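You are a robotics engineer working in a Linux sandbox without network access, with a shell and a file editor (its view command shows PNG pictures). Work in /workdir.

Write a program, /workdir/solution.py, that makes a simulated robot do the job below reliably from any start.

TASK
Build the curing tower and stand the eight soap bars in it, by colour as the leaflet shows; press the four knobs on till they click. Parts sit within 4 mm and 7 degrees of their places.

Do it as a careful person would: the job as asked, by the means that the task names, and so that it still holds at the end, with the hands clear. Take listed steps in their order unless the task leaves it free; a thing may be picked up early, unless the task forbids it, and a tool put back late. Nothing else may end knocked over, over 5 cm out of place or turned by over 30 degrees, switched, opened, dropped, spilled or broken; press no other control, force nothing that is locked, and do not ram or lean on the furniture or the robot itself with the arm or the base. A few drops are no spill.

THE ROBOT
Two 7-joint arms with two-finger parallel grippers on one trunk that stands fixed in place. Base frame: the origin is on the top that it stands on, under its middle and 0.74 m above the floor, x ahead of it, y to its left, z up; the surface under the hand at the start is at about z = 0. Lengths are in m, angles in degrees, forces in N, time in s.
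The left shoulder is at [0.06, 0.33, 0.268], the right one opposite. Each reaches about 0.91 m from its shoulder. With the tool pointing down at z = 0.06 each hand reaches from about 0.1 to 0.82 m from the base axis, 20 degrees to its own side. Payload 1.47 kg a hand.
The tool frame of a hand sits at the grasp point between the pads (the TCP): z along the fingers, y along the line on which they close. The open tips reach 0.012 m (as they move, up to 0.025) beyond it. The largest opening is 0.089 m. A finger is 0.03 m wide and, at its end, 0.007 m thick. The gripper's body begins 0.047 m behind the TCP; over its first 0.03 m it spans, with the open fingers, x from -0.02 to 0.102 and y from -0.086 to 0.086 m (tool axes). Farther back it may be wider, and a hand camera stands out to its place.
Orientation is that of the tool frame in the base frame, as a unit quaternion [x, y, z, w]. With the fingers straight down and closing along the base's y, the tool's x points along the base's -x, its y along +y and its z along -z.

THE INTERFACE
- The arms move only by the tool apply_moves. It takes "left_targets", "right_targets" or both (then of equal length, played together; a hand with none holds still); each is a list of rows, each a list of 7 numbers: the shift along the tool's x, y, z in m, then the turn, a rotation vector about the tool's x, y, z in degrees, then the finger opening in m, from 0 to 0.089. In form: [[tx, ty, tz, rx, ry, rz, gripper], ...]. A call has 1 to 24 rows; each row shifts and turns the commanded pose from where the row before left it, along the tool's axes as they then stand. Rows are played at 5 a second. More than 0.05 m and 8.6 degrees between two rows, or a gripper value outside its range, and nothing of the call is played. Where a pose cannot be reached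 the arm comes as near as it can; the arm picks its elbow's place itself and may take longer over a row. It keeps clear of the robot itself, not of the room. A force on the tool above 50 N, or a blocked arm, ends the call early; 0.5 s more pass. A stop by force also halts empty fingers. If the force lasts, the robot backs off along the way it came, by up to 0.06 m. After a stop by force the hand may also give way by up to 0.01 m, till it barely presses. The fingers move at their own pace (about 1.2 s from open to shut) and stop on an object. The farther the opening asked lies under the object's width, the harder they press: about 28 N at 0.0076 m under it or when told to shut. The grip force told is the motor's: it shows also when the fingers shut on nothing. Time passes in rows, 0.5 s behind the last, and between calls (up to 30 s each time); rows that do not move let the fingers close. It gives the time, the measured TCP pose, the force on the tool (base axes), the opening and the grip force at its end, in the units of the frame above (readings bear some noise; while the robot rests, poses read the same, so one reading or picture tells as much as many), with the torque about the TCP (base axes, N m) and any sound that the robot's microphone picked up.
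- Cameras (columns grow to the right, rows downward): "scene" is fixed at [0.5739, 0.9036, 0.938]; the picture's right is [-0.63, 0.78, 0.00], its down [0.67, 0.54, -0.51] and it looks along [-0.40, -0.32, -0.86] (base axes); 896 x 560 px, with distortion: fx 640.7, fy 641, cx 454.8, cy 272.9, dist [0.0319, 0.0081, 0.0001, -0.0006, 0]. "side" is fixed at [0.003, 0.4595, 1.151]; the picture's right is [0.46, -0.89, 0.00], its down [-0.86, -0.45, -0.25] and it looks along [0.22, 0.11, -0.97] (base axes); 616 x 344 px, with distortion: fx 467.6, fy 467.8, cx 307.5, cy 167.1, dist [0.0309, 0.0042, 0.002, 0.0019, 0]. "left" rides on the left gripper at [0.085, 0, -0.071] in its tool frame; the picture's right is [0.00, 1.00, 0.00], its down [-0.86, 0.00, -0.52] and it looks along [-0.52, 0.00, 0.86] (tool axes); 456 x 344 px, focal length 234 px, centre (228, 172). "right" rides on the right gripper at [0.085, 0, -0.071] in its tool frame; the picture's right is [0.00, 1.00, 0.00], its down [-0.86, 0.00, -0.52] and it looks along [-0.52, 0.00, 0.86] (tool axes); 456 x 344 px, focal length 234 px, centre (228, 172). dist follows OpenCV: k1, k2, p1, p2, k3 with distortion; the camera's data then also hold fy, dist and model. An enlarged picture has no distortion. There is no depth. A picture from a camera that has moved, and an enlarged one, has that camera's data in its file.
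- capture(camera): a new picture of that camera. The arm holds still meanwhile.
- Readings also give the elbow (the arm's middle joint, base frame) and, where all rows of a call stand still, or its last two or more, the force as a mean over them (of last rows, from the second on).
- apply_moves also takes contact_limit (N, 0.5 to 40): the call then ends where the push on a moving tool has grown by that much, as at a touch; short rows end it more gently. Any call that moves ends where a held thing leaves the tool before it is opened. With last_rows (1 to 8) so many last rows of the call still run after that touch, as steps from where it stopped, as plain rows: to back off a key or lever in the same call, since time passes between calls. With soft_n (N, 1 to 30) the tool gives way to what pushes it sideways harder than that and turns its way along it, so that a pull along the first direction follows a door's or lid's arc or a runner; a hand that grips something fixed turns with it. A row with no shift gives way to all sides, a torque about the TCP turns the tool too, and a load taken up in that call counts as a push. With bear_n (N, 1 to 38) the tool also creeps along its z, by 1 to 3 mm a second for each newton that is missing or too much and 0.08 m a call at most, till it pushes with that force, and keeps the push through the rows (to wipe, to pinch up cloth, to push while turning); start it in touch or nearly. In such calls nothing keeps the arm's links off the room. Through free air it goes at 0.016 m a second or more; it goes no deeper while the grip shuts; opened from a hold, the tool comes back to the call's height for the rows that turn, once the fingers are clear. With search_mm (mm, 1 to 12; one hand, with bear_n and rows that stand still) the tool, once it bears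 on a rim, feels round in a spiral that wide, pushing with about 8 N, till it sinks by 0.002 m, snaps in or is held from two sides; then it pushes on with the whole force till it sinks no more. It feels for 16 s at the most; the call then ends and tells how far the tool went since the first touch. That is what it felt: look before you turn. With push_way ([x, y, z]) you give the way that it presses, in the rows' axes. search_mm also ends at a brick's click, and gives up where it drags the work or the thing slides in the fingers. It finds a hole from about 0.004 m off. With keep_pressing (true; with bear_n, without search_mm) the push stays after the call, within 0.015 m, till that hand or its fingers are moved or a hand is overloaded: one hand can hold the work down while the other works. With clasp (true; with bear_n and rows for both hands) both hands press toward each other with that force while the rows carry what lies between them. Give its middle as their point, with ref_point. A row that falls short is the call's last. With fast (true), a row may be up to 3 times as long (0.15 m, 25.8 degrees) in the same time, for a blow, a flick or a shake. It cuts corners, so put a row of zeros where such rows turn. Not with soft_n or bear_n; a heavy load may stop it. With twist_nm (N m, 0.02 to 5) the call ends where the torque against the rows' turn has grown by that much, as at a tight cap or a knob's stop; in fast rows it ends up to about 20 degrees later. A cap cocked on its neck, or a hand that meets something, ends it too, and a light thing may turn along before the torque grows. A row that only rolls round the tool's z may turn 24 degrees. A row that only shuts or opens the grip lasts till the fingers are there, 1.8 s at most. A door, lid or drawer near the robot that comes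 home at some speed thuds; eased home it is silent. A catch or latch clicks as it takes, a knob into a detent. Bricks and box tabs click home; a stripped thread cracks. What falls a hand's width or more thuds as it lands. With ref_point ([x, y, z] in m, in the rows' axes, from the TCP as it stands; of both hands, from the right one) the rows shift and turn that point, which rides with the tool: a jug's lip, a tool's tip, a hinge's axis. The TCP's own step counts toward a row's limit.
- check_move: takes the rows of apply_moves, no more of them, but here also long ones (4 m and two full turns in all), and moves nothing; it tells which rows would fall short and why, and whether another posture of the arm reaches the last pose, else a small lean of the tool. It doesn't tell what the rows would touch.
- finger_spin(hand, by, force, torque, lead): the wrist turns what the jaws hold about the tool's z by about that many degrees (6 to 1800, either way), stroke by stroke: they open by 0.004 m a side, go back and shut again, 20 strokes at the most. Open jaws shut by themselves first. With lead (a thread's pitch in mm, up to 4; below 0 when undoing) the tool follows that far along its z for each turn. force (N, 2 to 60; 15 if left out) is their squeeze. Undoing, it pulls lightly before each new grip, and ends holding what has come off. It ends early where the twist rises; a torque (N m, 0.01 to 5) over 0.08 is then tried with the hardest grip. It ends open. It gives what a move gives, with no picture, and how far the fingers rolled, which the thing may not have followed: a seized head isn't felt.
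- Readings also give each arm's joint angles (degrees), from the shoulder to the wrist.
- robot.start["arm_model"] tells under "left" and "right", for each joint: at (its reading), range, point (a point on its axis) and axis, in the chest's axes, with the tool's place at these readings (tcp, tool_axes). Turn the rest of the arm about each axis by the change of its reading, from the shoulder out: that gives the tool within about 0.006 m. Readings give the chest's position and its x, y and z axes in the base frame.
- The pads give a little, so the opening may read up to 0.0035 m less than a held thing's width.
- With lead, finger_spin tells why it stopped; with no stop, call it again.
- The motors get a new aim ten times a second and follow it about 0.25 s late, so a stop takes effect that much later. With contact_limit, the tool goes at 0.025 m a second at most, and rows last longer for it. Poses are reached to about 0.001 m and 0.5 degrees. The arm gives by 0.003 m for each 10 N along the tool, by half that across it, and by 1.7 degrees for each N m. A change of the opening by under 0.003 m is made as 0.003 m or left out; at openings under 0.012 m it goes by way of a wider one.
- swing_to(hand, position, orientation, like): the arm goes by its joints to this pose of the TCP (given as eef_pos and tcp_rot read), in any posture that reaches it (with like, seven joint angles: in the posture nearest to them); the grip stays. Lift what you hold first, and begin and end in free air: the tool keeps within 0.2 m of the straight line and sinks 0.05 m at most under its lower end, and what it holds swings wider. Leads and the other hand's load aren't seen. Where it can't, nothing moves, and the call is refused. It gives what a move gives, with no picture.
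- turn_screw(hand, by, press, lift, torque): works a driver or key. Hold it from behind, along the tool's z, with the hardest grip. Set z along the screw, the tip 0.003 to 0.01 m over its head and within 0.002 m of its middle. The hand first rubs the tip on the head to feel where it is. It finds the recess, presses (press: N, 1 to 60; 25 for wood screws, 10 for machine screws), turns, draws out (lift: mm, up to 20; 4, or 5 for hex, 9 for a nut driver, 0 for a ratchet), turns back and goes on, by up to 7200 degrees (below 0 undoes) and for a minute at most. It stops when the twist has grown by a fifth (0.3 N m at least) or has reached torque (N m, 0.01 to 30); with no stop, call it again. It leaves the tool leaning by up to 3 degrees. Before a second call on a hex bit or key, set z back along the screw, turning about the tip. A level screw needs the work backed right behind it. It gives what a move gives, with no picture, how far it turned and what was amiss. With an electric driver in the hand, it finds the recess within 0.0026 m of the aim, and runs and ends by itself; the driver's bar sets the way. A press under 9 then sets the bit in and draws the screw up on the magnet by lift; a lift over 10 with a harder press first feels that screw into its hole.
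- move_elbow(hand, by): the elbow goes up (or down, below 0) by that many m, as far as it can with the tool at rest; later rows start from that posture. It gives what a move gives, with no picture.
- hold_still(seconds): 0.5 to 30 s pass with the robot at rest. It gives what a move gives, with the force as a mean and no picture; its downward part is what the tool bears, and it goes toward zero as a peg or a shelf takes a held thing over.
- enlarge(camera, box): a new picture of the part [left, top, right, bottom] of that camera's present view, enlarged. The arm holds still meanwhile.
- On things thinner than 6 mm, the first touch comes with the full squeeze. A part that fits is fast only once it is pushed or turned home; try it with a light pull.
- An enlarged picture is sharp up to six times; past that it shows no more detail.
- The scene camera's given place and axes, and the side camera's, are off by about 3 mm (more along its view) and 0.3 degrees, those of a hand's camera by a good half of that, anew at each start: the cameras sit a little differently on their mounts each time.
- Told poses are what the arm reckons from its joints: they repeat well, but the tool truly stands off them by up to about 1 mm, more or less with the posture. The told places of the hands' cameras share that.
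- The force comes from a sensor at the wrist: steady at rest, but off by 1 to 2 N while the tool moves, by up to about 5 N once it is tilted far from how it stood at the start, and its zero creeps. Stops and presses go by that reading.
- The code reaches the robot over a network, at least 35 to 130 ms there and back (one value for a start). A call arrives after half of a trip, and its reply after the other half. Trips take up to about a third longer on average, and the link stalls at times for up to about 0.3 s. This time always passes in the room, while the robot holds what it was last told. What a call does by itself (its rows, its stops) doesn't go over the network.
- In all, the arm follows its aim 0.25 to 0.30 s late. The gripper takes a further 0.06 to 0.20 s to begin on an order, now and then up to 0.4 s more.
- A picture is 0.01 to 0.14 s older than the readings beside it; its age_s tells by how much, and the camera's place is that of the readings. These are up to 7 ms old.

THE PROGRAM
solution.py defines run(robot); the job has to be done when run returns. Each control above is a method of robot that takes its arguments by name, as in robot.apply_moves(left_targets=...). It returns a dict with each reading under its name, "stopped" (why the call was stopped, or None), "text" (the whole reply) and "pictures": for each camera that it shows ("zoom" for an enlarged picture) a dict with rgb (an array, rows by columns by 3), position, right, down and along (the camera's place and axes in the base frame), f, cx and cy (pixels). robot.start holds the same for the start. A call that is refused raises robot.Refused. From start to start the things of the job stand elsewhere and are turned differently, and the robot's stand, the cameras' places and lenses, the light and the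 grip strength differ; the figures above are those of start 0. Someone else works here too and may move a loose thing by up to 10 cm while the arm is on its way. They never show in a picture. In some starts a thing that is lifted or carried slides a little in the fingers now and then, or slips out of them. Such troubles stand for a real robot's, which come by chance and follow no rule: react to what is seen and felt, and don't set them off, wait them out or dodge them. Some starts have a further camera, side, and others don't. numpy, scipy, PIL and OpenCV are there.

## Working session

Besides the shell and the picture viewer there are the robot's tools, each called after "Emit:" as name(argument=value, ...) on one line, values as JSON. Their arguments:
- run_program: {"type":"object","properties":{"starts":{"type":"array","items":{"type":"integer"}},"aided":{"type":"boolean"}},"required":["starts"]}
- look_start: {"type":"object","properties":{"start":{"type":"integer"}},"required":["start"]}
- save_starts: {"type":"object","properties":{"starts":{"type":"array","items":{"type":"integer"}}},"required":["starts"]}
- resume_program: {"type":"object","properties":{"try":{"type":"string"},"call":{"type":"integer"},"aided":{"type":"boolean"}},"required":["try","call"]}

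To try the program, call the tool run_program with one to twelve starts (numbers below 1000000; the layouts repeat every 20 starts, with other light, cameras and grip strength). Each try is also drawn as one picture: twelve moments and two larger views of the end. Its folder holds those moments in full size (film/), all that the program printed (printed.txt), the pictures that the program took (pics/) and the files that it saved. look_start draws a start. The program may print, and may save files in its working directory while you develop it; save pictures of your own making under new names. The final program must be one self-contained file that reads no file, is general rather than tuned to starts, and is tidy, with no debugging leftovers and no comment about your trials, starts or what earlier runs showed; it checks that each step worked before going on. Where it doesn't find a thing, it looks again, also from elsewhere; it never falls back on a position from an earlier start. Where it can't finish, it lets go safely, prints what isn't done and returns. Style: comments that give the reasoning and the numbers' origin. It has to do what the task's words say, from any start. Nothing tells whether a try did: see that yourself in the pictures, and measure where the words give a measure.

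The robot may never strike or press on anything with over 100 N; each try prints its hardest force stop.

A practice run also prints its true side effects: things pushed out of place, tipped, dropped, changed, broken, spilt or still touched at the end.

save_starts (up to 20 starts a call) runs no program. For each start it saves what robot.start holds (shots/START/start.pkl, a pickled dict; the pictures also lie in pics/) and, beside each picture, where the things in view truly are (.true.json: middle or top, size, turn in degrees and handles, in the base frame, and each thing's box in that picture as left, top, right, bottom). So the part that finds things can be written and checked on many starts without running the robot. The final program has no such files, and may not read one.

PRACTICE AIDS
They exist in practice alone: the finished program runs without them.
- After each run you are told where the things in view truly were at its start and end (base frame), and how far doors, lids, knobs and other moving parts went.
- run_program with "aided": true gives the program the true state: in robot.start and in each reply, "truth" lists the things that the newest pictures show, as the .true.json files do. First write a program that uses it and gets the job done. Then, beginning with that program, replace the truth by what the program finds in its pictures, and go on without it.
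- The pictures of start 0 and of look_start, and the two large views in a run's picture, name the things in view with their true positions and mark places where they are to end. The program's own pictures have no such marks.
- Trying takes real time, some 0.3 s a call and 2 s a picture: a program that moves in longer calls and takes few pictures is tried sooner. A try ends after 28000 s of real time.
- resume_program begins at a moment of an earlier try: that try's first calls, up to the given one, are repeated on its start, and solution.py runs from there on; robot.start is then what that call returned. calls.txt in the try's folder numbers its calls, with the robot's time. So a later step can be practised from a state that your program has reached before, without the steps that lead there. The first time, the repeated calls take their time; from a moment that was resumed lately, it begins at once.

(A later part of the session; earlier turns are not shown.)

```bash
cd /workdir; cat src/g_plan.py src/h_arm.py
```

```text
# ---------------------------------------------------------------- planning
# Margins. check_move reports a clash from about 28 mm off a column (for the fingers, as if
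# they stood 18 mm wider apart), 22 mm off the other arm and 18 mm off the arm's own links.
OFF_COLUMN, WIDER_MM, OFF_OTHER_ARM, OFF_SELF = 0.028, 18, 0.022, 0.018
# These cover the errors of the shapes and of the fits.
OFF_FINGERS, OFF_PALM, OFF_TRAVEL = 0.002, 0.008, 0.018
# The fingers stand off a part by this much before they take it, and after they let go.
TAKE_GAP, RELEASE_GAP = 0.006, 0.003
RUNG = 0.03
GREATEST_TILT, GREATEST_STRAIN = 62, 6
# Out of the way, high over each end of the table.
PARKED = {"left": np.array([-87.0, -15, 0, 113, 0, 82, 0]),
          "right": np.array([-45.0, -15, 0, 113, 0, 82, 0])}


@dataclass(eq=False)
class Grip:
    tool: np.ndarray  # in the part's frame
    width: float
    cost: float = 0.0


@dataclass
class Spot:
    """One way to have a held part at a place: its pose, and the arm's posture there."""
    pose: np.ndarray
    joints: np.ndarray


@dataclass
class Transfer:
    arm: "Arm"
    part: Thing
    grip: Grip
    take: Spot
    put: Spot


@lru_cache(None)
def grips_of(shape):
    """Ways to hold the shape. Best is a 22 mm deep bite, in line with its middle. A tilted
    hand gets at a low thing only with the pads' lower corner, hence the side steps."""
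    found = {}
    for rank, (frame, width, xs, zs) in enumerate(shape.holds):
        face = lattice(np.linspace(*xs, 15), [0], np.arange(zs[0], zs[1] + 0.1)) * MM
        tip, middle, height = fingertip(width * MM), face.mean(0), np.ptp(zs) * MM
        for pitch, up, side in itertools.product(np.arange(-180, 180, 7.5 if shape.round else 15),
                                                 (0, 0.3), span(0.008, 0.004 if shape.round else 0.008)):
            line = shift(*middle + up * height * Z) @ turn(Y, pitch) @ shift(side, 0, -tip)
            across, _, along = carry(inv(line), face).T
            for depth in np.arange(-0.045, 0.02, 0.001):
                # The pads are 28 mm wide and reach from 1 to 38 mm behind the tips.
                touched = (abs(across) < 0.014) & (abs(along - depth - tip + 0.0195) < 0.0185)
                bite = np.ptp(along[touched]) if touched.mean() > 0.04 else 0
                if min(0.3 * height, 0.008) < bite < 0.025 and along[touched].max() > depth + tip - 0.004:
                    lever = abs(carry(inv(frame @ line), shape.centre)[0]) + abs(across[touched].mean())
                    cost = 0.4 * rank + 1.5 * abs(np.log(bite / 0.022)) + lever / 0.03
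                    tool = line @ shift(z=depth)
                    key = rank, pitch, *(tool[:3, 3] / (0.004, 0.004, height / 14)).round()
                    if key not in found or cost < found[key].cost:
                        found[key] = Grip(frame @ tool, width * MM, cost)
    return list(found.values())


def tilt_cost(tools):
    tilt = angle(tools[..., :3, 2], -Z)
    return np.where(tilt < GREATEST_TILT, (tilt / 35) ** 2, np.inf)


class Room:
    """Where one arm may be, given the table as it is known and the other arm's posture."""

    def __init__(self, arm, other_joints=None, care=1.0, spare=0.0):
        """The other arm is parked, if not given. care is the share of the margins that is kept,
        and spare is kept besides from all but the table."""
        table, other = arm.table, arm.other
        self.arm, self.side, self.care, self.spare = arm, arm.side, care, spare
        self.solids, self.to_clutter = table.obstacles(arm.load), table.to_clutter
        self.columns = Crowd([column.members[0] for column in table.fixtures[:2]])
        tool, balls = forward(other.side, PARKED[other.side] if other_joints is None else other_joints)
        # The other arm's balls differ little in size, so all are taken as the largest.
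        self.other = KDTree(np.vstack([balls, carry(tool, hand_skin(89)[0] * (0.4, 0.4, 1))]))

    def distance(self, points, far):
        height = points[..., 2]
        cells = np.clip(cell_of(points), 0, np.subtract(self.to_clutter.shape[::-1], 1))
        to_clutter = sample(self.to_clutter, cells.reshape(-1, *cells.shape[-2:]))
        to_clutter = np.maximum(to_clutter.reshape(height.shape), height - CLUTTER_HEIGHT)
        to_solids = self.solids.distance(points, far + self.spare)
        return np.minimum(height, np.minimum(to_clutter, to_solids) - self.spare)

    def hand_fits(self, tools, opening, lifts=(0, 0.01, 0.025, 0.05)):
        """Whether the hand can come straight down to each of these poses."""
        coarse, fine = hand_skin(round(opening / MM))
        wide = hand_skin(round(opening / MM) + WIDER_MM)[0]
        fits = np.isfinite(tilt_cost(tools))
        fits &= (tools[:, 2, :3] @ fine.T).min(1) + tools[:, 2, 3] > OFF_FINGERS * self.care
        for lift, (solids, points, margin) in itertools.product(lifts, (
                (self.columns, wide, OFF_COLUMN), (self, coarse[coarse[:, 2] < -0.035], OFF_PALM),
                (self, fine, OFF_FINGERS))):
            if fits.any():
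                room = solids.distance(carry(tools[fits], points) + lift * Z, margin + MM)
                fits[fits] = room.min(1) > margin * self.care
        return fits

    def arm_fits(self, joints, opening):
        """Whether each posture keeps the links clear, and the hand off the robot."""
        tools, balls = forward(self.side, joints)
        hand, outer = hand_skin(round(opening / MM) + WIDER_MM)[0], LINK_OF_BALL >= 2
        points = np.concatenate([balls[:, outer], carry(tools, hand)], 1)
        radii = np.r_[BALL_RADII[outer], np.zeros(len(hand))]
        to_other = self.other.query(points, distance_upper_bound=0.15)[0] - BALL_RADII.max()
        return np.min([
            self_clearance(tools, balls, hand) / OFF_SELF,
            (self.columns.distance(points) - radii).min(1) / OFF_COLUMN,
            (to_other - radii).min(1) / OFF_OTHER_ARM,
            (self.distance(points[:, :outer.sum()], 0.075) - BALL_RADII[outer]).min(1) / OFF_TRAVEL], 0) > self.care

    def is_free(self, joints, slack=0.0):
        """Whether the arm may swing through all these postures, with what it holds. It keeps
        above the height of loose things everywhere, as they may have been moved."""
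        points = hand_skin(round(self.arm.width / MM))[0]
        if self.arm.load:
            points = np.vstack([points, carry(inv(self.arm.grip.tool), self.arm.load.shape.skin)])
        points = carry(forward(self.side, joints)[0], points)
        room = min(self.distance(points, 2 * OFF_TRAVEL).min(), points[..., 2].min() - CLUTTER_HEIGHT)
        return room > OFF_TRAVEL * self.care + slack and self.arm_fits(joints, self.arm.width).all()

    def ladder(self, joints, rungs, least_leeway=2):
        """The postures that the arm passes as the tool rises."""
        ladder = [joints]
        for _ in range(rungs):
            higher = raised(self.side, ladder[-1], RUNG)
            if higher is None or leeway(higher).min() < least_leeway:
                break
            ladder.append(higher)
        return np.array(ladder)

    def postures_for(self, tools, opening):
        """Clear postures for any of these poses, the easiest first, each with its index."""
        pool = []
        for index, tool in enumerate(tools):
            if any(norm((tool - barred)[:3, 3]) < 0.012 and norm(turn_of(inv(barred) @ tool)) < 10
                   for barred in self.arm.barred):
                continue
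            joints = postures(self.side, tool)
            joints = joints[strain(joints) < GREATEST_STRAIN]
            for shunned in self.arm.shunned:
                joints = joints[abs(joints - shunned).max(1, initial=0) > 20]
            costs = (strain(joints) + tilt_cost(tool) / 2
                     + abs(joints - self.arm.joints).max(1, initial=0) / 400)
            order = np.argsort(costs)
            unlike = order[np.unique((joints[order] / 25).round(), axis=0, return_index=True)[1]]
            pool += [(costs[i], index, joints[i]) for i in unlike]
        pool = [entry[1:] for entry in sorted(pool, key=lambda entry: entry[0])]
        for first in range(0, len(pool), 40):
            batch = pool[first:first + 40]
            fits = self.arm_fits(np.array([joints for _, joints in batch]), opening)
            yield from itertools.compress(batch, fits)

    def spot(self, poses, grip, gap):
        """The easiest of a part's poses at which the hand has room, opened by the gap on each
        side, and that the arm can reach and rise from."""
        opening = grip.width + 2 * gap
        poses = poses[self.hand_fits(poses @ grip.tool, opening)]
        for index, joints in itertools.islice(self.postures_for(poses @ grip.tool, opening), 20):
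            ladder = self.ladder(joints, 4)
            if len(ladder) > 4 and self.arm_fits(ladder, opening).all():
                return Spot(poses[index], joints)
        return None

    def route(self, goal):
        """Postures for a swing from over the present pose to over the goal, as low as it can
        be, and round about if need be."""
        # The arm rises by rows, for which it has the joints' full ranges.
        ladders = [[rung for rung in ladder if self.is_free(rung[None])]
                   for ladder in (self.ladder(self.arm.joints, 10, -15), self.ladder(goal, 10))]
        if not all(ladders):
            return None
        for level in np.arange(0, 0.45, RUNG):
            ends = [next((rung for rung in ladder if forward(self.side, rung)[0][2, 3] > level),
                         ladder[-1]) for ladder in ladders]
            if self.line_is_free(*ends):
                return ends
        return self.detour(*[ladder[:5][-1] for ladder in ladders])

    def line_is_free(self, start, end):
        return self.is_free(np.linspace(start, end, 2 + int(abs(end - start).max() / 2.5)))

    def detour(self, start, end):
        """Grows trees of free lines from both ends to random postures, until they meet."""
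        trees = [[start]], [[end]]
        for spread in np.linspace(8, 60, 400):
            via = start + (end - start) * self.arm.random.uniform(0.1, 0.9)
            via = np.clip(via + self.arm.random.normal(0, spread, 7), LOWEST + 10, HIGHEST - 10)
            if not self.is_free(via[None], slack=0.01):
                continue
            reached = []
            for tree in trees:
                nearest = min(tree, key=lambda path: norm(path[-1] - via) + 40 * len(path))
                if self.line_is_free(nearest[-1], via):
                    tree.append(nearest + [via])
                    reached.append(tree[-1])
            if len(reached) == 2:
                return reached[0] + reached[1][-2::-1]
        return None


def plan_transfer(arms, parts, goals):
    """The simplest way to bring one of the parts to one of the goal poses in one grip."""
    grips, rooms = grips_of(parts[0].shape), {arm: Room(arm) for arm in arms}
    tools = np.array([grip.tool for grip in grips])
    grip_costs = [grip.cost for grip in grips] + tilt_cost(goals[:, None] @ tools).min(0)
    options = []
    for part in parts:
        starts = part.pose @ part.shape.spins
        costs = grip_costs + tilt_cost(starts[:, None] @ tools).min(0) + norm(part.centre - goals[0, :3, 3])
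        for arm in arms:
            # The left arm is nearer to the work, but neither should reach past the mast.
            past_mast = part.centre[0] < 0.17 and part.centre[1] * SHOULDERS[arm.side][1] < 0
            options += [(cost + (arm.side == "right") + 1.5 * past_mast, arm, part, starts, grip)
                        for cost, grip in zip(costs, grips) if cost < np.inf]
    best, least_cost, puts = None, np.inf, {}
    for cost, arm, part, starts, grip in sorted(options, key=lambda option: option[0]):
        if cost > least_cost:
            break
        room = rooms[arm]
        if not room.hand_fits(starts @ grip.tool, grip.width + 2 * TAKE_GAP, [0]).any():
            continue
        if (arm, grip) not in puts:
            puts[arm, grip] = room.spot(goals, grip, RELEASE_GAP)
        put = puts[arm, grip]
        take = put and room.spot(starts, grip, TAKE_GAP)
        if take:
            # Awkward postures are a late resort.
            cost += 0.6 * max(strain(take.joints) - 1.2, strain(put.joints) - 1.2, 0)
            if cost < least_cost:
                best, least_cost = Transfer(arm, part, grip, take, put), cost
    if best:
        # A closer look will move the part by a millimetre or two.
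        roomy = Room(best.arm, spare=0.003).spot(best.part.pose @ best.part.shape.spins, best.grip, TAKE_GAP)
        if roomy and strain(roomy.joints) < strain(best.take.joints) + 0.5:
            best.take = roomy
    return best
# ---------------------------------------------------------------- moving
class Mishap(Exception):
    """Something went wrong that a new look and another try may put right."""


def camera_poses(target, distance, bearings, leans=(14,), above=0):
    """Tool poses from which the camera shows the target, some degrees above the picture's
    middle. A bearing is the way on the table that runs down the picture; the camera's axis
    leans that way from the vertical."""
    return [shift(*target) @ turn(Z, bearing + 90) @ turn(X, 180 - lean + above) @ shift(z=-distance)
            @ turn(X, -above) @ inv(CAMERA_MOUNT) for bearing in bearings for lean in leans]


class Arm:
    """One arm with its hand and camera."""

    def __init__(self, robot, side, table):
        self.robot, self.side, self.table, self.other = robot, side, table, None
        self.load = self.grip = self.grey = None
        self.mount, self.opening, self.sounds, self.knocks = CAMERA_MOUNT, OPEN, "", 0
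        self.random = np.random.default_rng(0)
        self.read(robot.start)
        self.aim, self.goal, self.shunned, self.barred = self.tool, self.joints, [], []

    def read(self, reply):
        self.tool = shift(*reply[f"{self.side}_eef_pos"])
        self.tool[:3, :3] = Rotation.from_quat(reply[f"{self.side}_tcp_rot"]).as_matrix()
        self.joints = np.array(reply[f"{self.side}_joint angles"])
        self.width = reply[f"{self.side}_grip_width"]
        self.sounds += str(reply.get("heard") or "")
        self.fell_short = "out of reach" in reply.get("text", "")
        if self.load:
            self.load.pose = self.tool @ inv(self.grip.tool)
            if self.width < self.grip.width - 0.005:
                self.table.lose(self.load)
                self.load, self.aim = None, self.tool
                raise Mishap("the part slipped out of the fingers")

    def rows_to(self, tool, opening, count):
        """Equal rows that lead in a straight line from the commanded pose to this one."""
        change = inv(self.aim) @ tool
        rotation = turn_of(change) / count
        return [[*map(float, change[:3, 3] / count @ turn(rotation, k)[:3, :3]),
                 *map(float, rotation), float(opening)] for k in range(count)]

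    def failure(self, reason):
        """The posture that the arm was making for is not to be tried again, and if the robot
        would not go there, nor is that pose of the tool."""
        self.shunned.append(self.goal)
        if self.fell_short:
            self.barred.append(forward(self.side, self.goal)[0])
            reason = "the robot would not go all the way"
        self.aim = self.tool
        return Mishap(reason)

    def play(self, tool, still=0, **options):
        """Goes in a straight line, then stands for some rows. Tells why it stopped, if it did."""
        change = inv(self.aim) @ tool
        count = min(int(max(norm(change[:3, 3]) / 0.02, norm(turn_of(change)) / 6)) + 1, 24)
        rows = self.rows_to(tool, self.opening, count) + [[0] * 6 + [float(self.opening)]] * still
        reply = self.robot.apply_moves(**{f"{self.side}_targets": rows}, **options)
        self.aim = tool
        self.read(reply)
        if reply["stopped"] or self.fell_short or "bear_n" in options:
            self.aim = self.tool
        return reply["stopped"]

    def move(self, tool):
        """A move through free air. After a push, the robot's commanded pose may differ from
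        the one reckoned here, so a miss is put right once."""
        for _ in range(2):
            stopped = self.play(tool)
            if not stopped and norm((self.tool - tool)[:3, 3]) < 0.002:
                return
            print(f"  MISS {((self.tool - tool)[:3, 3] / MM).round(1)}") #DEBUG
            self.aim = self.tool
            if stopped or self.fell_short:
                break
        raise self.failure(f"the arm did not get there: {stopped}")

    def lower(self, tool):
        """A move down among things, where nothing should be met."""
        if self.play(tool, contact_limit=8):
            self.knocks += 1
            self.rise(0.02)
            raise self.failure("the hand met something on its way down")
        if norm((self.tool - tool)[:3, 3]) > 0.004:
            raise self.failure("the arm did not get down")

    def rise(self, height):
        """Where the robot will not go straight up, as the hand is too near a column or the
        arm is at the end of its reach, the tool goes a little to the side as well."""
        goal = shift(z=height) @ self.aim
        column = min(SHOULDERS.values(), key=lambda shoulder: norm(shoulder - goal[:3, 3]))
        sideways = [goal[:3, 3] - column, SHOULDERS[self.side] - goal[:3, 3]]
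        for step in [0 * Z] + [0.012 * unit(way * (1, 1, 0)) for way in sideways]:
            if step.any():
                print("  RISE fell short") #DEBUG
                goal = shift(*step) @ goal
                self.play(shift(*step + 0.004 * Z) @ self.aim, contact_limit=8)
            if self.play(goal):
                raise self.failure("the arm was stopped as it rose")
            if not self.fell_short:
                break
        if norm((self.tool - goal)[:3, 3]) > 0.002:
            self.aim = self.tool
            self.move(goal)

    def feel(self, tool):
        """Goes slowly, until a light touch. Gives the height left to go. The force reading
        wavers by 2 N on the move, hence 5 N."""
        self.play(tool, contact_limit=5)
        return self.tool[2, 3] - tool[2, 3]

    def press(self, force, rows, **options):
        down = (-self.aim[2, :3]).tolist()
        return self.play(self.aim, still=rows, bear_n=force, push_way=down, **options) or ""

    def open(self, opening):
        self.opening = opening
        self.play(self.aim, still=1)

    def swing(self, joints):
        """Goes by the joints, in pieces so short that swing_to has no choice of way."""
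        line = np.linspace(self.joints, joints, 20)
        length = norm(np.diff(forward(self.side, line)[0][:, :3, 3], axis=0), axis=1).sum()
        count = int(max(length / 0.3, abs(joints - self.joints).max() / 120)) + 1
        stops, refusals = list(np.linspace(self.joints, joints, count + 1)[1:]), 0
        while stops:
            tool = forward(self.side, stops[0])[0]
            try:
                reply = self.robot.swing_to(
                    hand=self.side, position=tool[:3, 3].tolist(), like=stops[0].tolist(),
                    orientation=Rotation.from_matrix(tool[:3, :3]).as_quat().tolist())
            except self.robot.Refused as refusal:
                print(f"  REFUSED {self.joints.round().tolist()} {stops[0].round().tolist()}") #DEBUG
                # It often finds a way for half of the piece where it finds none for the whole.
                stops.insert(0, (self.joints + stops[0]) / 2)
                refusals += 1
                if refusals > 3:
                    raise self.failure(f"a swing was refused: {refusal}") from None
                continue
            del stops[0]
            self.aim = tool
            self.read(reply)
            if reply["stopped"]:
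                raise self.failure(f"a swing was stopped: {reply['stopped']}")

    def travel(self, goal):
        """Rises, and swings to somewhere over the pose of the goal posture."""
        self.goal = goal
        route = (Room(self, self.other.joints).route(goal)
                 or Room(self, self.other.joints, care=0.4).route(goal))
        if not route:
            raise self.failure("there is no free way")
        height = forward(self.side, route[0])[0][2, 3] - self.tool[2, 3]
        if height > RUNG / 2:
            self.rise(height)
        for joints in route[1:]:
            self.swing(joints)

    def park(self):
        if abs(self.joints - PARKED[self.side]).max() > 20:
            self.travel(PARKED[self.side])

    def look_from(self, tools):
        """A view from the easiest of these poses, or None if none can be reached."""
        room = Room(self, self.other.joints)
        for _ in range(3):
            index, joints = next((choice for choice in room.postures_for(tools, self.width)
                                  if room.is_free(choice[1][None])), (None, None))
            if index is None:
                break
            with suppress(Mishap):
                self.travel(joints)
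                if self.tool[2, 3] > tools[index][2, 3] + RUNG / 2:
                    self.move(tools[index])
                return self.look()
        return None

    def look(self):
        # The readings must be those of the arm at rest. The camera's axes are told more
        # finely than the tool's.
        self.read(self.robot.hold_still(seconds=0.5))
        picture = self.robot.capture(camera=self.side)["pictures"][self.side]
        axes = np.transpose([picture[axis] for axis in ("right", "down", "along")])
        self.tool[:3, :3] = Rotation.from_matrix(axes @ CAMERA_MOUNT[:3, :3].T).as_matrix()
        if self.grey is None:
            self.gauge_camera(picture)
        view = View(picture, self.tool @ self.mount, self.grey)
        # The pads are left in where they are the background to a held part.
        view.blank(fingers(round(self.width / MM) + 12 * bool(self.load)), self.tool)
        for arm in (self, self.other):
            view.blank_balls(forward(arm.side, arm.joints)[1], BALL_RADII)
        return view

    def gauge_camera(self, picture):
        """From a picture of the table and the open fingers: the table's colour in this
        camera, and how far the camera sits off its given place."""
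        view = View(picture, self.tool @ CAMERA_MOUNT, (1, 1, 1))
        view.blank(fingers(89), self.tool)
        pixels = view.project(PLAN[::3, ::3][abs(PLAN[::3, ::3] - (0.2, 0.2, 0)).max(2) < 0.3])
        colours = sample(view.rgb, pixels)[sample(view.valid, pixels) > 0.99]
        self.grey = np.median(colours, 0)
        for tolerance in (0.2, 0.1, 0.1):
            ratios = np.log(colours / self.grey + 0.01)
            self.grey = np.median(colours[(np.ptp(ratios, axis=1) < tolerance)
                                          & (abs(ratios.mean(1)) < 0.5)], 0)
        matcher = Matcher(Thing(OPEN_FINGERS, "black"), [View(picture, CAMERA_MOUNT, self.grey)])
        seen_at = np.eye(4)
        for reach in (0.005, 0.001):
            seen_at = matcher.fit(seen_at, UPRIGHT, (5, 5, 5, 0.01, 0.01, 0.01), reach)
        self.mount = shift(*-seen_at[:3, 3]) @ CAMERA_MOUNT
```

```bash
cd /workdir; sed -n 1,330p src/i_job.py
```

```text
# ---------------------------------------------------------------- the job
@dataclass(eq=False)
class Seat:
    """A part's place in the base's frame, and how deep the part goes in."""
    name: str
    shape: Shape
    colour: str
    place: np.ndarray
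    depth: float
    catch: float = 0.0  # how far the part stands above its place until it is pressed
    part: Thing = None
    done: bool = False

    @property
    def kind(self):
        return self.shape, self.colour

    def is_met_by(self, pose):
        """Whether a part in this pose, in the base's frame, sits within 3 mm and 5 degrees."""
        off, centre = inv(self.place) @ pose, self.shape.centre
        turned = max(angle(off[:3, 2], Z), 0 if self.shape.round else angle(abs(off[:3, 0]), X))
        gap = carry(off, centre) - centre
        return norm(gap - np.clip(gap[2], 0, self.catch) * Z) < 0.003 and turned < 5


def seats_in_order():
    """The leaflet's steps. The heights are those at which each part comes to rest."""
    def bars(colours, height):
        return [Seat(f"{colour} bar", SOAP, colour, shift(u * MM, 0, height), 0.007)
                for colour, u in zip(colours, (-66, -24, 24, 66))]

    def corners(name, shape, colour, height, *depths):
        return [Seat(name, shape, colour, shift(u * MM, v * MM, height), *depths)
                for u, v in POST_PLACES]

    return [*bars(("purple", "green", "green", "purple"), 0.017),
            *corners("post", POST, "brown", 0.012, 0.022),
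            Seat("shelf", SHELF, "wood", shift(z=0.104), 0.028),
            *corners("knob", KNOB, "white", 0.120, 0.012, 0.003),
            *bars(("yellow", "pink", "pink", "yellow"), 0.113)]


# The first views: for each, the point in the middle and the way that runs down the picture.
SURVEY = {"right": [(0.12, 0.12, -150), (0.14, -0.08, -160)],
          "left": [(0.28, 0.42, -160), (0.28, 0.18, 155), (0.2, 0.64, -120), (0.03, 0.56, -75)]}
SEARCH = lattice((0.0, 0.19, 0.38), np.arange(-0.15, 0.85, 0.16), [0.0])
TRIES = 12
# The shut fingertips on a knob's top: flat, or else tilted, with their lower corner on it.
PRESSES = [Grip(shift(z=0.023) @ turn(Y, 180 + tilt) @ shift(0.013 * np.sign(tilt), 0, -fingertip(0)), 0)
           for tilt in (0, 10, -10, 20, -20, 30, -30)]


def look_lift(part, grip):
    """How far the hand rises from a grip until the tips are well over the part."""
    tips = carry(part.pose @ grip.tool, hand_skin(round(grip.width / MM))[1])[:, 2].min()
    return max(carry(part.pose, part.shape.corners)[:, 2].max() + 0.025, 0.07) - tips


class Job:
    def __init__(self, robot):
        self.table = Table()
        self.arms = left, right = [Arm(robot, side, self.table) for side in ("left", "right")]
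        left.other, right.other = right, left
        self.seats, self.first_views, self.working = seats_in_order(), [], left
        self.refusal, self.mishaps, self.tower_is_sure = robot.Refused, 0, False
        self.bearing = self.vain_hunts = 0
        self.taken_from = None

    # ------------------------------------------------------------ knowing where things are
    def known(self, shape, colour):
        return [part for part in self.table.parts if part.kind == (shape, colour)]

    @property
    def base(self):
        return self.known(BASE, "wood")[0]

    def loose(self, parts):
        fixed = [seat.part for seat in self.seats] + [arm.load for arm in self.arms]
        return [part for part in parts if part.shape is not BASE and part not in fixed]

    def missing(self):
        """How many parts of each kind are unaccounted for. The shelf is looked for before the
        base, as it is told from the base by its handle."""
        kinds = [(SHELF, "wood"), (BASE, "wood")] + [seat.kind for seat in self.seats if seat.shape is not SHELF]
        return Counter(kinds) - Counter(part.kind for part in self.table.parts)

    def survey(self):
        for arm in self.arms:
            # Up over all that may stand on the table, then back from the wall.
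            arm.rise(max(0.36 - arm.tool[2, 3], 0))
            arm.move(shift(min(0.47 - arm.tool[0, 3], 0)) @ arm.aim)
        views = []
        for arm in reversed(self.arms):
            for x, y, bearing in SURVEY[arm.side]:
                views.append(arm.look_from(camera_poses((x, y, 0), 0.43, bearing + span(10, 10)))
                             or arm.look_from(camera_poses((x, y, 0), 0.43, span(170, 20))))
            if arm.side == "right":
                arm.park()
        self.first_views = [view for view in views if view]
        if not self.table.find_leaflet(self.first_views):
            views = [arm.look_from(camera_poses((0.42, y, 0), 0.45, span(170, 20))) for y in (0.2, 0.6)]
            self.table.find_leaflet(self.first_views + [view for view in views if view])
        self.table.find_edge(self.first_views)
        for kind, count in self.missing().items():
            self.table.find_standing(Thing(*kind), self.first_views, count)
        self.table.find_rack()
        self.table.find_clutter(self.first_views)
        self.hunt(lambda: not self.missing(), len(SEARCH))

    def look_at(self, target, distance):
        """A view from another side than the last one, in a list that is empty if there is none."""
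        self.bearing += 125
        for arm, farther, spread in itertools.product(self.arms, (0, 0.1), (40, 170)):
            arm.other.park()
            if arm.opening < OPEN:
                arm.open(OPEN)
            view = arm.look_from(camera_poses(target, distance + farther, self.bearing + span(spread, 20), (12, 28)))
            if view:
                return [view]
        return []

    def find_fallen(self, kind, views, least_score, least_views, hint=None):
        """Parts of this kind, however they lie, that the views show well and often enough."""
        thing = Thing(*kind)
        seats = [base.pose @ seat.place for base in self.known(BASE, "wood") for seat in self.seats
                 if seat.shape is thing.shape and not seat.part]
        matcher = Matcher(thing, views, self.table.others())
        return (part for part in self.table.find_fallen(thing, views, seats, least_score, hint)
                if matcher.times_in_view(part.pose) > least_views)

    def confirm(self, find):
        """Takes up a find if it is found anew in close views from three sides, in which a
        plate's rim or a slice of cake no longer passes for a part."""
        self.table.fixtures.append(find)
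        try:
            views = [view for _ in range(3) for view in self.look_at(find.centre, 0.16 + 2 * find.shape.radius)]
        finally:
            self.table.fixtures.remove(find)
        for part in self.find_fallen(find.kind, views, (FAINT + CLEAR) / 2, 1, find):
            if norm(part.centre - find.centre) < 0.04:
                print("  CONFIRMED") #DEBUG
                self.table.regain(part)
                self.table.find_rack()
                self.table.find_clutter(self.first_views + views, unseen=True)
                return
        print("  NOT CONFIRMED") #DEBUG
        self.table.mistaken.append(find.centre)

    def hunt(self, is_done, looks_farther):
        """Looks three times where things were lost, or else round the left arm's column, which
        hides most. Then it looks ever farther from there, until it has what it needs."""
        places = np.clip([part.centre for part in self.table.lost[::-1]] or [SHOULDERS["left"]],
                         SEARCH.min(0), SEARCH.max(0))
        farther = sorted(SEARCH, key=lambda point: norm(point - places[0]))[:looks_farther]
        views = []
        for count, target in enumerate([*np.repeat(places, 3, axis=0), *farther]):
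            if is_done():
                break
            for view in self.look_at(target, 0.33):
                views = views[-2:] + [view]
                self.review(view, target, 0.2)
                self.table.find_clutter([view], unseen=True)
            # After the third look at a place even a faint trace is followed up.
            demands = (FAINT, 0.5) if count % 3 == 2 and count < 3 * len(places) else (CLEAR, 1.3)
            for kind, number in self.missing().items() if len(views) > 1 else ():
                for find in itertools.islice(self.find_fallen(kind, views, *demands), number + 1):
                    if self.missing()[kind]:
                        self.confirm(find)
        return is_done()

    def review(self, view, middle, radius):
        """Brings the loose parts near a point up to date, and forgets those that are gone.
        Gives those."""
        gone, spread = [], (1.5, 1.5, 0.2, 0.1, 0.1, 3)
        for part in self.loose(self.table.parts):
            matcher = Matcher(part, [view], self.table.others(part))
            distance = norm((part.centre - middle)[:2])
            if distance > radius or matcher.times_in_view(part.pose) < 0.5:
                continue
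            searches = [(0.008, 8), (0.025, 30)] if distance < MM else [(0.008, 8)]
            pose, score = matcher.follow(part.pose, UPRIGHT, spread, searches)
            if part.shape is POST and abs(pose[2, 2]) < 0.5:
                # A lying post's pin may have been hidden so far.
                flipped, its_score = matcher.follow(pose @ POST.flip, UPRIGHT, spread, [])
                if its_score > score + 0.05:
                    pose, score = flipped, its_score
            print(f"  review {part.colour} {distance:.2f} share {matcher.times_in_view(part.pose):.2f} score {score:.2f} moved {((pose - part.pose)[:2, 3] / MM).round(1)}") #DEBUG
            if score < (FAINT if distance < MM else TRACE):
                print(f"  LOST {part.colour} {part.centre.round(3)} {score:.2f}") #DEBUG
                self.table.lose(part)
                gone.append(part)
            elif distance < MM or score > matcher.scores(part.pose)[0] + 0.3:
                part.pose = pose
        return gone

    def sight_load(self, arm, view):
        """Measures how the part sits in the hand. It may have slid down between the pads, and
        turned about them if it was knocked; the less of that explains the picture, the better.
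        Its colour is weak in the hand's shade, so edges of any kind count as well. Tells
        whether it was made out."""
        part, closing = arm.load, arm.tool[:3, 1]
        part.pose = arm.tool @ inv(arm.grip.tool)
        down, pads = unit(closing * closing[2] - Z), carry(arm.tool, 0.012 * Z)
        axes = np.array([down, np.cross(closing, down), closing])
        by_edges, by_colour = [Matcher(Thing(part.shape, colour, part.pose), [view], self.table.others(part))
                               for colour in ("any", part.colour)]
        found = []
        for swing in (0, 8, -8, 16, -16, 24, -24):
            if found and not arm.knocks and max(score for score, _ in found) > 0.8:
                break
            # Less than 2 mm up or down is not to be told from this camera's place.
            for slide in np.arange(-0.004 * bool(arm.knocks), 0.017, 0.004).round(3):
                guess = shift(*slide * down) @ about(pads, turn(closing, swing)) @ part.pose
                spread = 1.5 if slide or swing else 0.1, 0.7, 0.2, 0.1, 0.1, 1 + abs(swing) / 4
                pose = by_edges.fit(guess, axes, spread, 0.002)
                doubt = 0.03 * bool(slide) + 10 * abs(slide) + 0.03 * abs(swing) ** 0.7
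                found.append((by_edges.scores(pose)[0] + by_colour.scores(pose)[0] - doubt, pose))
        score, pose = max(found, key=lambda entry: entry[0])
        print(f"  load score {score:.2f} shift {(axes @ (carry(pose, part.shape.centre) - part.centre) / MM).round(1)} turn {(axes @ turn_of(pose @ inv(part.pose)))[2].round(1)}") #DEBUG
        part.pose, arm.grip = pose, Grip(inv(pose) @ arm.tool, arm.grip.width)
        return score > CLEAR

    def tower_matcher(self, views):
        seated = [seat.part for seat in self.seats if seat.part]
        return Matcher(self.base, views, self.table.others(self.base), seated)

    def put_tower(self, pose):
        motion = pose @ inv(self.base.pose)
        for part in [self.base] + [seat.part for seat in self.seats if seat.part]:
            part.pose = motion @ part.pose

    def sight_tower(self, view):
        """Measures the place of the base, with all that is seated on it. A close view shows
        too little of it to move it far; that is left to views from on high."""
        matcher, spread = self.tower_matcher([view]), (2, 2, 0.5, 0.05, 0.05, 0.7)
        pose, score = matcher.follow(self.base.pose, UPRIGHT, spread, [(0.008, 3)])
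        print(f"  tower score {score:.2f} shift {((pose - self.base.pose)[:3, 3] / MM).round(1)} turn {turn_of(pose @ inv(self.base.pose))[2]:.2f}") #DEBUG
        if not self.tower_is_sure and score < 0.75:
            if score < FAINT or matcher.locate([pose], UPRIGHT, RESTING, 0.1, 30)[1] > score + 0.15:
                self.find_tower()
                raise Mishap("the tower had to be looked at from on high")
        if score > SHOWN:
            self.put_tower(pose)

    def find_tower(self):
        """Looks for the base as far off as someone may have moved it."""
        views = [self.working.look_from(camera_poses(self.base.centre, 0.42, bearing + span(80, 20),
                                                     (12, 28), above=20)) for bearing in (90, -90)]
        views, before = [view for view in views if view], self.base.pose
        matcher = self.tower_matcher(views)
        pose, score = matcher.follow(before, UPRIGHT, RESTING, [])
        for offset in lattice(span(0.08, 0.08), span(0.08, 0.08)):
            other, its_score = matcher.locate([shift(*offset) @ before], UPRIGHT, RESTING, 0.045, 45)
            if its_score > score + 0.05:
                pose, score = other, its_score
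        # Only at the new place do its parts hide one another as they do in the pictures.
        self.put_tower(pose)
        pose, score = self.tower_matcher(views).follow(pose, UPRIGHT, RESTING, [])
        print(f"  FIND TOWER score {score:.2f} shift {((pose - before)[:3, 3] / MM).round(1)} turn {turn_of(pose @ inv(before))[2]:.2f}") #DEBUG
        self.tower_is_sure = score > SHOWN
        self.put_tower(pose if self.tower_is_sure else before)

    def goals(self, seat):
        return self.base.pose @ seat.place @ seat.shape.spins

    # ------------------------------------------------------------ handling
    def check_room(self, arm, tool, opening):
        if not Room(arm, care=0.3).hand_fits(tool[None], opening)[0]:
            raise Mishap("seen from close by, there is no room for the hand")

    def take(self, transfer):
        arm, part, grip = transfer.arm, transfer.part, transfer.grip
        print(f"  take {arm.side} at {part.centre.round(3)} width {grip.width} tool {(grip.tool[:3, 3] / MM).round()} tilt {angle((transfer.take.pose @ grip.tool)[:3, 2], -Z):.0f}") #DEBUG
        arm.other.park()
        arm.open(grip.width + 2 * TAKE_GAP)
        arm.travel(transfer.take.joints)
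        part.pose = transfer.take.pose
        above = shift(z=look_lift(part, grip))
        arm.lower(above @ part.pose @ grip.tool)
        gone = self.review(arm.look(), part.centre, 0.15)
        if part in gone:
            self.table.mistaken.append(part.centre)
        if gone:
            raise Mishap("a part is not where it was seen")
        tool = part.pose @ grip.tool
        self.check_room(arm, tool, arm.opening)
        arm.move(above @ tool)
        if arm.feel(tool) > 0.003:
            raise arm.failure("the fingers met something on the way down")
        arm.open(0)
        if abs(arm.width - grip.width) > 0.004:
            self.table.lose(part)
            raise Mishap(f"the fingers shut to {arm.width / MM:.0f} mm")
        self.working, self.taken_from = arm, part.pose
        arm.load, arm.grip, arm.knocks = part, grip, 0
        arm.rise(above[2, 3])

    def carry_over(self, arm, choices):
        """Carries the held part to over the first of these sets of poses that it can be put
        in. Gives the pose chosen, or None."""
        room, spare = Room(arm, care=0.8), shift(z=0.002)
        for poses in choices:
            spot = room.spot(spare @ poses, arm.grip, RELEASE_GAP)
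            if spot:
                arm.travel(spot.joints)
                return inv(spare) @ spot.pose
        return None

    def let_go(self, arm):
        part, arm.load = arm.load, None
        arm.open(arm.grip.width + 2 * RELEASE_GAP)
        arm.rise(look_lift(part, arm.grip))

    def insert(self, arm, seat):
        """Puts the held part into its seat. Tells whether the grip allowed that."""
        pose = self.carry_over(arm, [self.goals(seat)])
        if pose is None:
            return False
        base, part = self.base, arm.load
        place = inv(base.pose) @ pose
        # One look from on high, and one from just over the seat, in which the camera's errors
        # are alike for the part and the tower.
        for _ in range(2):
            view = arm.look()
            if not self.sight_load(arm, view):
                arm.knocks += 1
                raise Mishap("the part does not sit in the hand as it should")
            self.sight_tower(view)
            tool = base.pose @ place @ arm.grip.tool
            self.check_room(arm, shift(z=0.002) @ tool, arm.grip.width + 2 * RELEASE_GAP)
```

```bash
cd /workdir; sed -n 331,610p src/i_job.py; cat dev/ed.py
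```

```text
            arm.move(shift(z=arm.tool[2, 3] - tool[2, 3]) @ tool)
            arm.lower(shift(z=seat.depth + 0.014) @ tool)
        # A part that stops any higher than this stands on its seat's rim.
        home = tool[2, 3] + seat.catch
        arm.feel(shift(z=-0.008) @ tool)
        print(f"  touch at {((arm.tool - tool)[:3, 3] / MM).round(1)}") #DEBUG
        if arm.tool[2, 3] > home + 0.0015:
            # Friction in the seat's chamfer may have stopped it, which a plain push overcomes.
            arm.press(7, 1)
            print(f"  PUSH to {((arm.tool - tool)[:3, 3] / MM).round(1)}") #DEBUG
        if arm.tool[2, 3] > home + 0.0015:
            # If the seat is felt all round, some height is allowed for a slide that was not seen.
            is_in = "sank" in arm.press(6, 2, search_mm=5)
            print(f"  SEARCH {is_in} to {((arm.tool - tool)[:3, 3] / MM).round(1)}") #DEBUG
            if arm.tool[2, 3] > home + 0.003 + 0.25 * seat.depth * is_in:
                arm.knocks += 1
                arm.rise(seat.depth + 0.015)
                raise Mishap("the part did not go in")
        seat.part, part.pose = part, base.pose @ place
        self.let_go(arm)
        return True

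    def click_home(self, seat):
        """Presses with the shut fingertips, as a knob slides in the grip at about the 13 N
        that its catch takes."""
        if any("snap" in arm.sounds for arm in self.arms):
            return
        over = shift(z=0.008) @ seat.part.pose @ KNOB.spins
        for grip, arm in itertools.product(PRESSES, self.arms):
            spot = Room(arm).spot(over, grip, 0)
            if spot:
                break
        else:
            raise Mishap("the fingertips cannot get at the knob")
        arm.other.park()
        arm.open(0)
        arm.travel(spot.joints)
        tool = spot.pose @ grip.tool
        arm.lower(tool)
        arm.feel(shift(z=-0.012) @ tool)
        print(f"  knob top at {((arm.tool - tool)[:3, 3] / MM + (0, 0, 8)).round(1)} tilt {angle(tool[:3, 2], -Z):.0f}") #DEBUG
        for force in (20, 28, 36):
            if "snap" not in arm.sounds:
                arm.press(force, 8)
                print(f"  pressed {force} {((arm.tool - tool)[:3, 3] / MM + (0, 0, 8)).round(1)}") #DEBUG
        arm.rise(0.04)
        if "snap" not in arm.sounds:
            arm.open(OPEN / 2)
            self.working = arm
            self.check_seated(seat)
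            raise Mishap("the knob did not click")

    def seat_views(self, part):
        """Views of a seated part, one after another. A bar's lean shows only from its broad
        side, best over the bars before it."""
        arm = self.working
        if part.shape is not SOAP:
            yield arm.look()
        ahead = np.degrees(np.arctan2(*self.base.pose[1::-1, 0]))
        for bearing in (0, 180, 90):
            view = arm.look_from(camera_poses(part.centre, 0.16 + part.shape.radius,
                                              ahead + bearing + span(30, 15), (25, 40), above=12))
            if view:
                yield view

    def check_seated(self, seat):
        """Looks whether the part sits within 3 mm and 5 degrees. If a first view leaves doubt,
        more are taken; if they agree that it does not, the part counts as loose again."""
        part, views = seat.part, []
        for view in self.seat_views(part):
            self.sight_tower(view)
            views.append(view)
            matcher = Matcher(part, views, self.table.others(part))
            pose, score = matcher.follow(part.pose, part.pose[:3, [1, 2, 0]].T,
                                         (2, 1.5, 1, 1, 1, 3), ((0.01, 20),))
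            off = inv(part.pose) @ pose #DEBUG
            askew = not seat.is_met_by(inv(self.base.pose) @ pose)
            print(f"  seated score {matcher.scores(part.pose)[0]:.2f} {score:.2f} off {((carry(off, part.shape.centre) - part.shape.centre) / MM).round(1)} {turn_of(off).round(1)}") #DEBUG
            if score > FAINT and not askew:
                return
        if score < SHOWN:
            seat.part = None
            self.table.lose(part)
            raise Mishap("the part is not in its seat")
        if askew and score > matcher.scores(part.pose)[0] + 0.18:
            seat.part, part.pose = None, pose
            raise Mishap("the part sits askew")

    def spread_out(self, part, rest, spins):
        """For each free place, a set of poses in which the part could be set down in this way.
        One that lies is laid across the arm's reach, so that the hand can lean to either end."""
        for place in self.table.free_places():
            yaws = range(0, 360, 30)
            if abs(rest[2, 2]) < 0.5:
                yaws = np.degrees(np.arctan2(*(place - SHOULDERS["left"])[1::-1])
                                  - np.arctan2(*rest[1::-1, 2])) + (60, 90, 120, -60, -90, -120)
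            poses = np.array([shift(*place) @ turn(Z, yaw) @ part.shape.grounded(rest) @ turn(Z, spin)
                              for yaw in yaws for spin in spins])
            poses = poses[self.table.has_room(part, poses)]
            if len(poses):
                yield poses

    def resting_poses(self, part, least_upright=-2.0):
        """Sets of poses in which the part could be set down on bare table, upright first."""
        rests = part.shape.rests
        if part.shape is KNOB:
            # It is too low for the fingers to turn it a full quarter, but from 25 degrees it
            # rocks onto its foot by itself.
            rests = [rests[0], turn(Y, 25), *rests[1:]]
        for rest in rests:
            if rest[2, 2] > least_upright:
                yield from self.spread_out(part, rest, (0, 180))

    def set_down(self, arm, choices):
        part = arm.load
        # Failing these, the part goes down as it hangs, until it or the hand meets the table,
        # or else back to where it came from.
        gap = (carry(part.pose, part.shape.corners)[:, 2].min() + 0.003
               - carry(arm.tool, hand_skin(round(arm.width / MM))[1])[:, 2].min())
        as_it_hangs = (shift(z=max(gap, 0)) @ poses for poses in self.spread_out(part, part.pose, [0]))
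        pose = self.carry_over(arm, itertools.chain(choices, as_it_hangs, [self.taken_from[None]]))
        if pose is None:
            raise Mishap("there is no way to set the part down")
        self.sight_load(arm, arm.look())
        arm.lower(shift(z=0.02) @ pose @ arm.grip.tool)
        arm.feel(shift(z=-0.005) @ pose @ arm.grip.tool)
        self.let_go(arm)
        part.pose = part.shape.settled(pose)
        if arm.knocks:
            self.table.lose(part)
            raise Mishap("the part was set down, to be looked at and taken anew")
        if self.review(arm.look(), part.centre, 0.12):
            raise Mishap("the part did not stay where it was set down")

    def move_aside(self, part):
        """Sets a part on bare table, as upright as one grip can bring it."""
        for poses in self.resting_poses(part, part.pose[2, 2] - 0.5):
            transfer = plan_transfer(self.arms, [part], poses)
            if transfer:
                self.take(transfer)
                self.set_down(transfer.arm, [poses])
                return True
        return False

    # ------------------------------------------------------------ the steps
    def free_knobs(self):
        """Moves aside those knobs that the hand could not get at once the tower stands."""
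        base = self.base
        seat = next(seat for seat in self.seats if seat.shape is KNOB)
        for knob in self.loose(self.known(KNOB, "white")):
            if crowd_of([base]).distance(knob.centre, 0.2) < 0.15 and knob in self.table.parts:
                self.table.fixtures.append(Thing(TOWER, "wood", base.pose))
                in_reach = plan_transfer(self.arms, [knob], shift(z=0.1) @ self.goals(seat))
                self.table.fixtures.pop()
                if not in_reach:
                    self.move_aside(knob)

    def in_the_way(self, seat):
        """The loose parts that lie in or on the seat."""
        room = Crowd([(solid, shift(z=lift) @ self.goals(seat)[0])
                      for solid in seat.shape.solids for lift in (0, 0.02)])
        return [part for part in self.loose(self.table.parts)
                if room.distance(carry(part.pose, part.shape.skin)).min() < 0.002]

    def fill(self, seat):
        """One try at a seat, from whatever state the last one left."""
        def at_hand():
            return self.known(BASE, "wood") and self.loose(self.known(*seat.kind))

        arm = next((arm for arm in self.arms if arm.load), None)
        if arm is None:
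            if not self.hunt(at_hand, len(SEARCH)):
                self.table.mistaken = []
                self.vain_hunts += 1
                raise Mishap("the part is not to be found")
            for part in at_hand():
                if seat.is_met_by(inv(self.base.pose) @ part.pose):
                    # It has fallen right into its seat.
                    seat.part, part.pose = part, self.base.pose @ seat.place
                    return
            # Whatever has fallen onto the tower goes first.
            tower = crowd_of([Thing(TOWER, "wood", self.base.pose)])
            strays = [part for part in self.loose(self.table.parts) if tower.distance(part.centre) < 0.005]
            for parts in (self.in_the_way(seat), strays, at_hand()):
                usable = [part for part in parts if part in at_hand()]
                transfer = usable and plan_transfer(self.arms, usable, self.goals(seat))
                if transfer:
                    break
                if any(self.move_aside(part) for part in parts):
                    return
            else:
                raise Mishap("the hand cannot get at the part")
            self.take(transfer)
            arm = transfer.arm
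        if not (arm.load.kind == seat.kind and arm.knocks < 2 and not self.in_the_way(seat) and self.insert(arm, seat)):
            self.set_down(arm, self.resting_poses(arm.load))

    def work_on(self, seat):
        if not seat.part:
            self.fill(seat)
        if seat.part:
            (self.click_home if seat.shape is KNOB else self.check_seated)(seat)
            seat.done = True

    def recover(self):
        """Frees an empty hand, and looks for what has gone astray."""
        for arm in self.arms:
            if not arm.load and arm.opening < arm.width + MM < 0.08:
                arm.open(arm.width + 2 * RELEASE_GAP)
            if not arm.load and arm.tool[2, 3] < 0.2:
                arm.rise(0.06)
        if self.first_views and not any(arm.load for arm in self.arms):
            self.hunt(lambda: not self.missing(), 3)

    def attempt(self, name, step):
        try:
            step()
        except (Mishap, self.refusal) as mishap:
            print(f"{name}: {mishap}")
            self.mishaps += 1
            with suppress(Mishap, self.refusal):
                self.recover()

    def complete(self, seats):
        """Fills the seats in their order. Tells whether all are done."""
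        for seat in seats:
            print(f"== {seat.name} {seat.place[:2, 3]}") #DEBUG
            for arm in self.arms:
                arm.sounds, arm.shunned, arm.barred = "", [], []
            self.tower_is_sure = False
            for _ in range(TRIES):
                if not seat.done and self.vain_hunts < 3:
                    self.attempt(seat.name, lambda: self.work_on(seat))
            if not seat.done:
                return False
        return True

    def build(self):
        for _ in range(3):
            if not self.first_views:
                self.attempt("survey", self.survey)
        for shape, step in itertools.groupby(self.seats, lambda seat: seat.shape):
            if shape in (POST, SHELF):
                self.attempt("knob", self.free_knobs)
            self.mishaps = 0
            if not self.complete(step):
                return
            if self.mishaps and shape in (SOAP, POST):
                # Whatever went wrong may have disturbed the parts that stand open on this deck.
                done = [seat for seat in self.seats if seat.done]
                deck = list(itertools.takewhile(lambda seat: seat.shape in (SOAP, POST), done[::-1]))[::-1]
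                for seat in deck:
                    seat.done = False
                if not self.complete(deck):
                    return

    def finish(self):
        for arm in self.arms:
            with suppress(Mishap, self.refusal):
                if arm.load:
                    self.set_down(arm, self.resting_poses(arm.load))
            with suppress(Mishap, self.refusal):
                if arm.load:
                    # With no way to a free place, it goes straight down onto what is there.
                    arm.feel(shift(z=-arm.tool[2, 3]) @ arm.aim)
                    self.let_go(arm)
            with suppress(Mishap, self.refusal):
                arm.park()
        not_done = [seat.name for seat in self.seats if not seat.done]
        print("Not done: " + ", ".join(not_done) if not_done else "The tower is complete.")


def run(robot):
    job = Job(robot)
    job.build()
    job.finish()
def sub(f,a,b,c=1):
    f=f if '/' in f else __import__('glob').glob(f'src/{f}_*')[0]
    s=open(f).read(); assert s.count(a)>=1,(f,a); open(f,'w').write(s.replace(a,b) if c==0 else s.replace(a,b,c))
def between(f,a,b,new):
    f=f if '/' in f else __import__('glob').glob(f'src/{f}_*')[0]
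    s=open(f).read(); i=s.index(a); j=s.index(b,i+1) if b else len(s); open(f,'w').write(s[:i]+new+s[j:])
```

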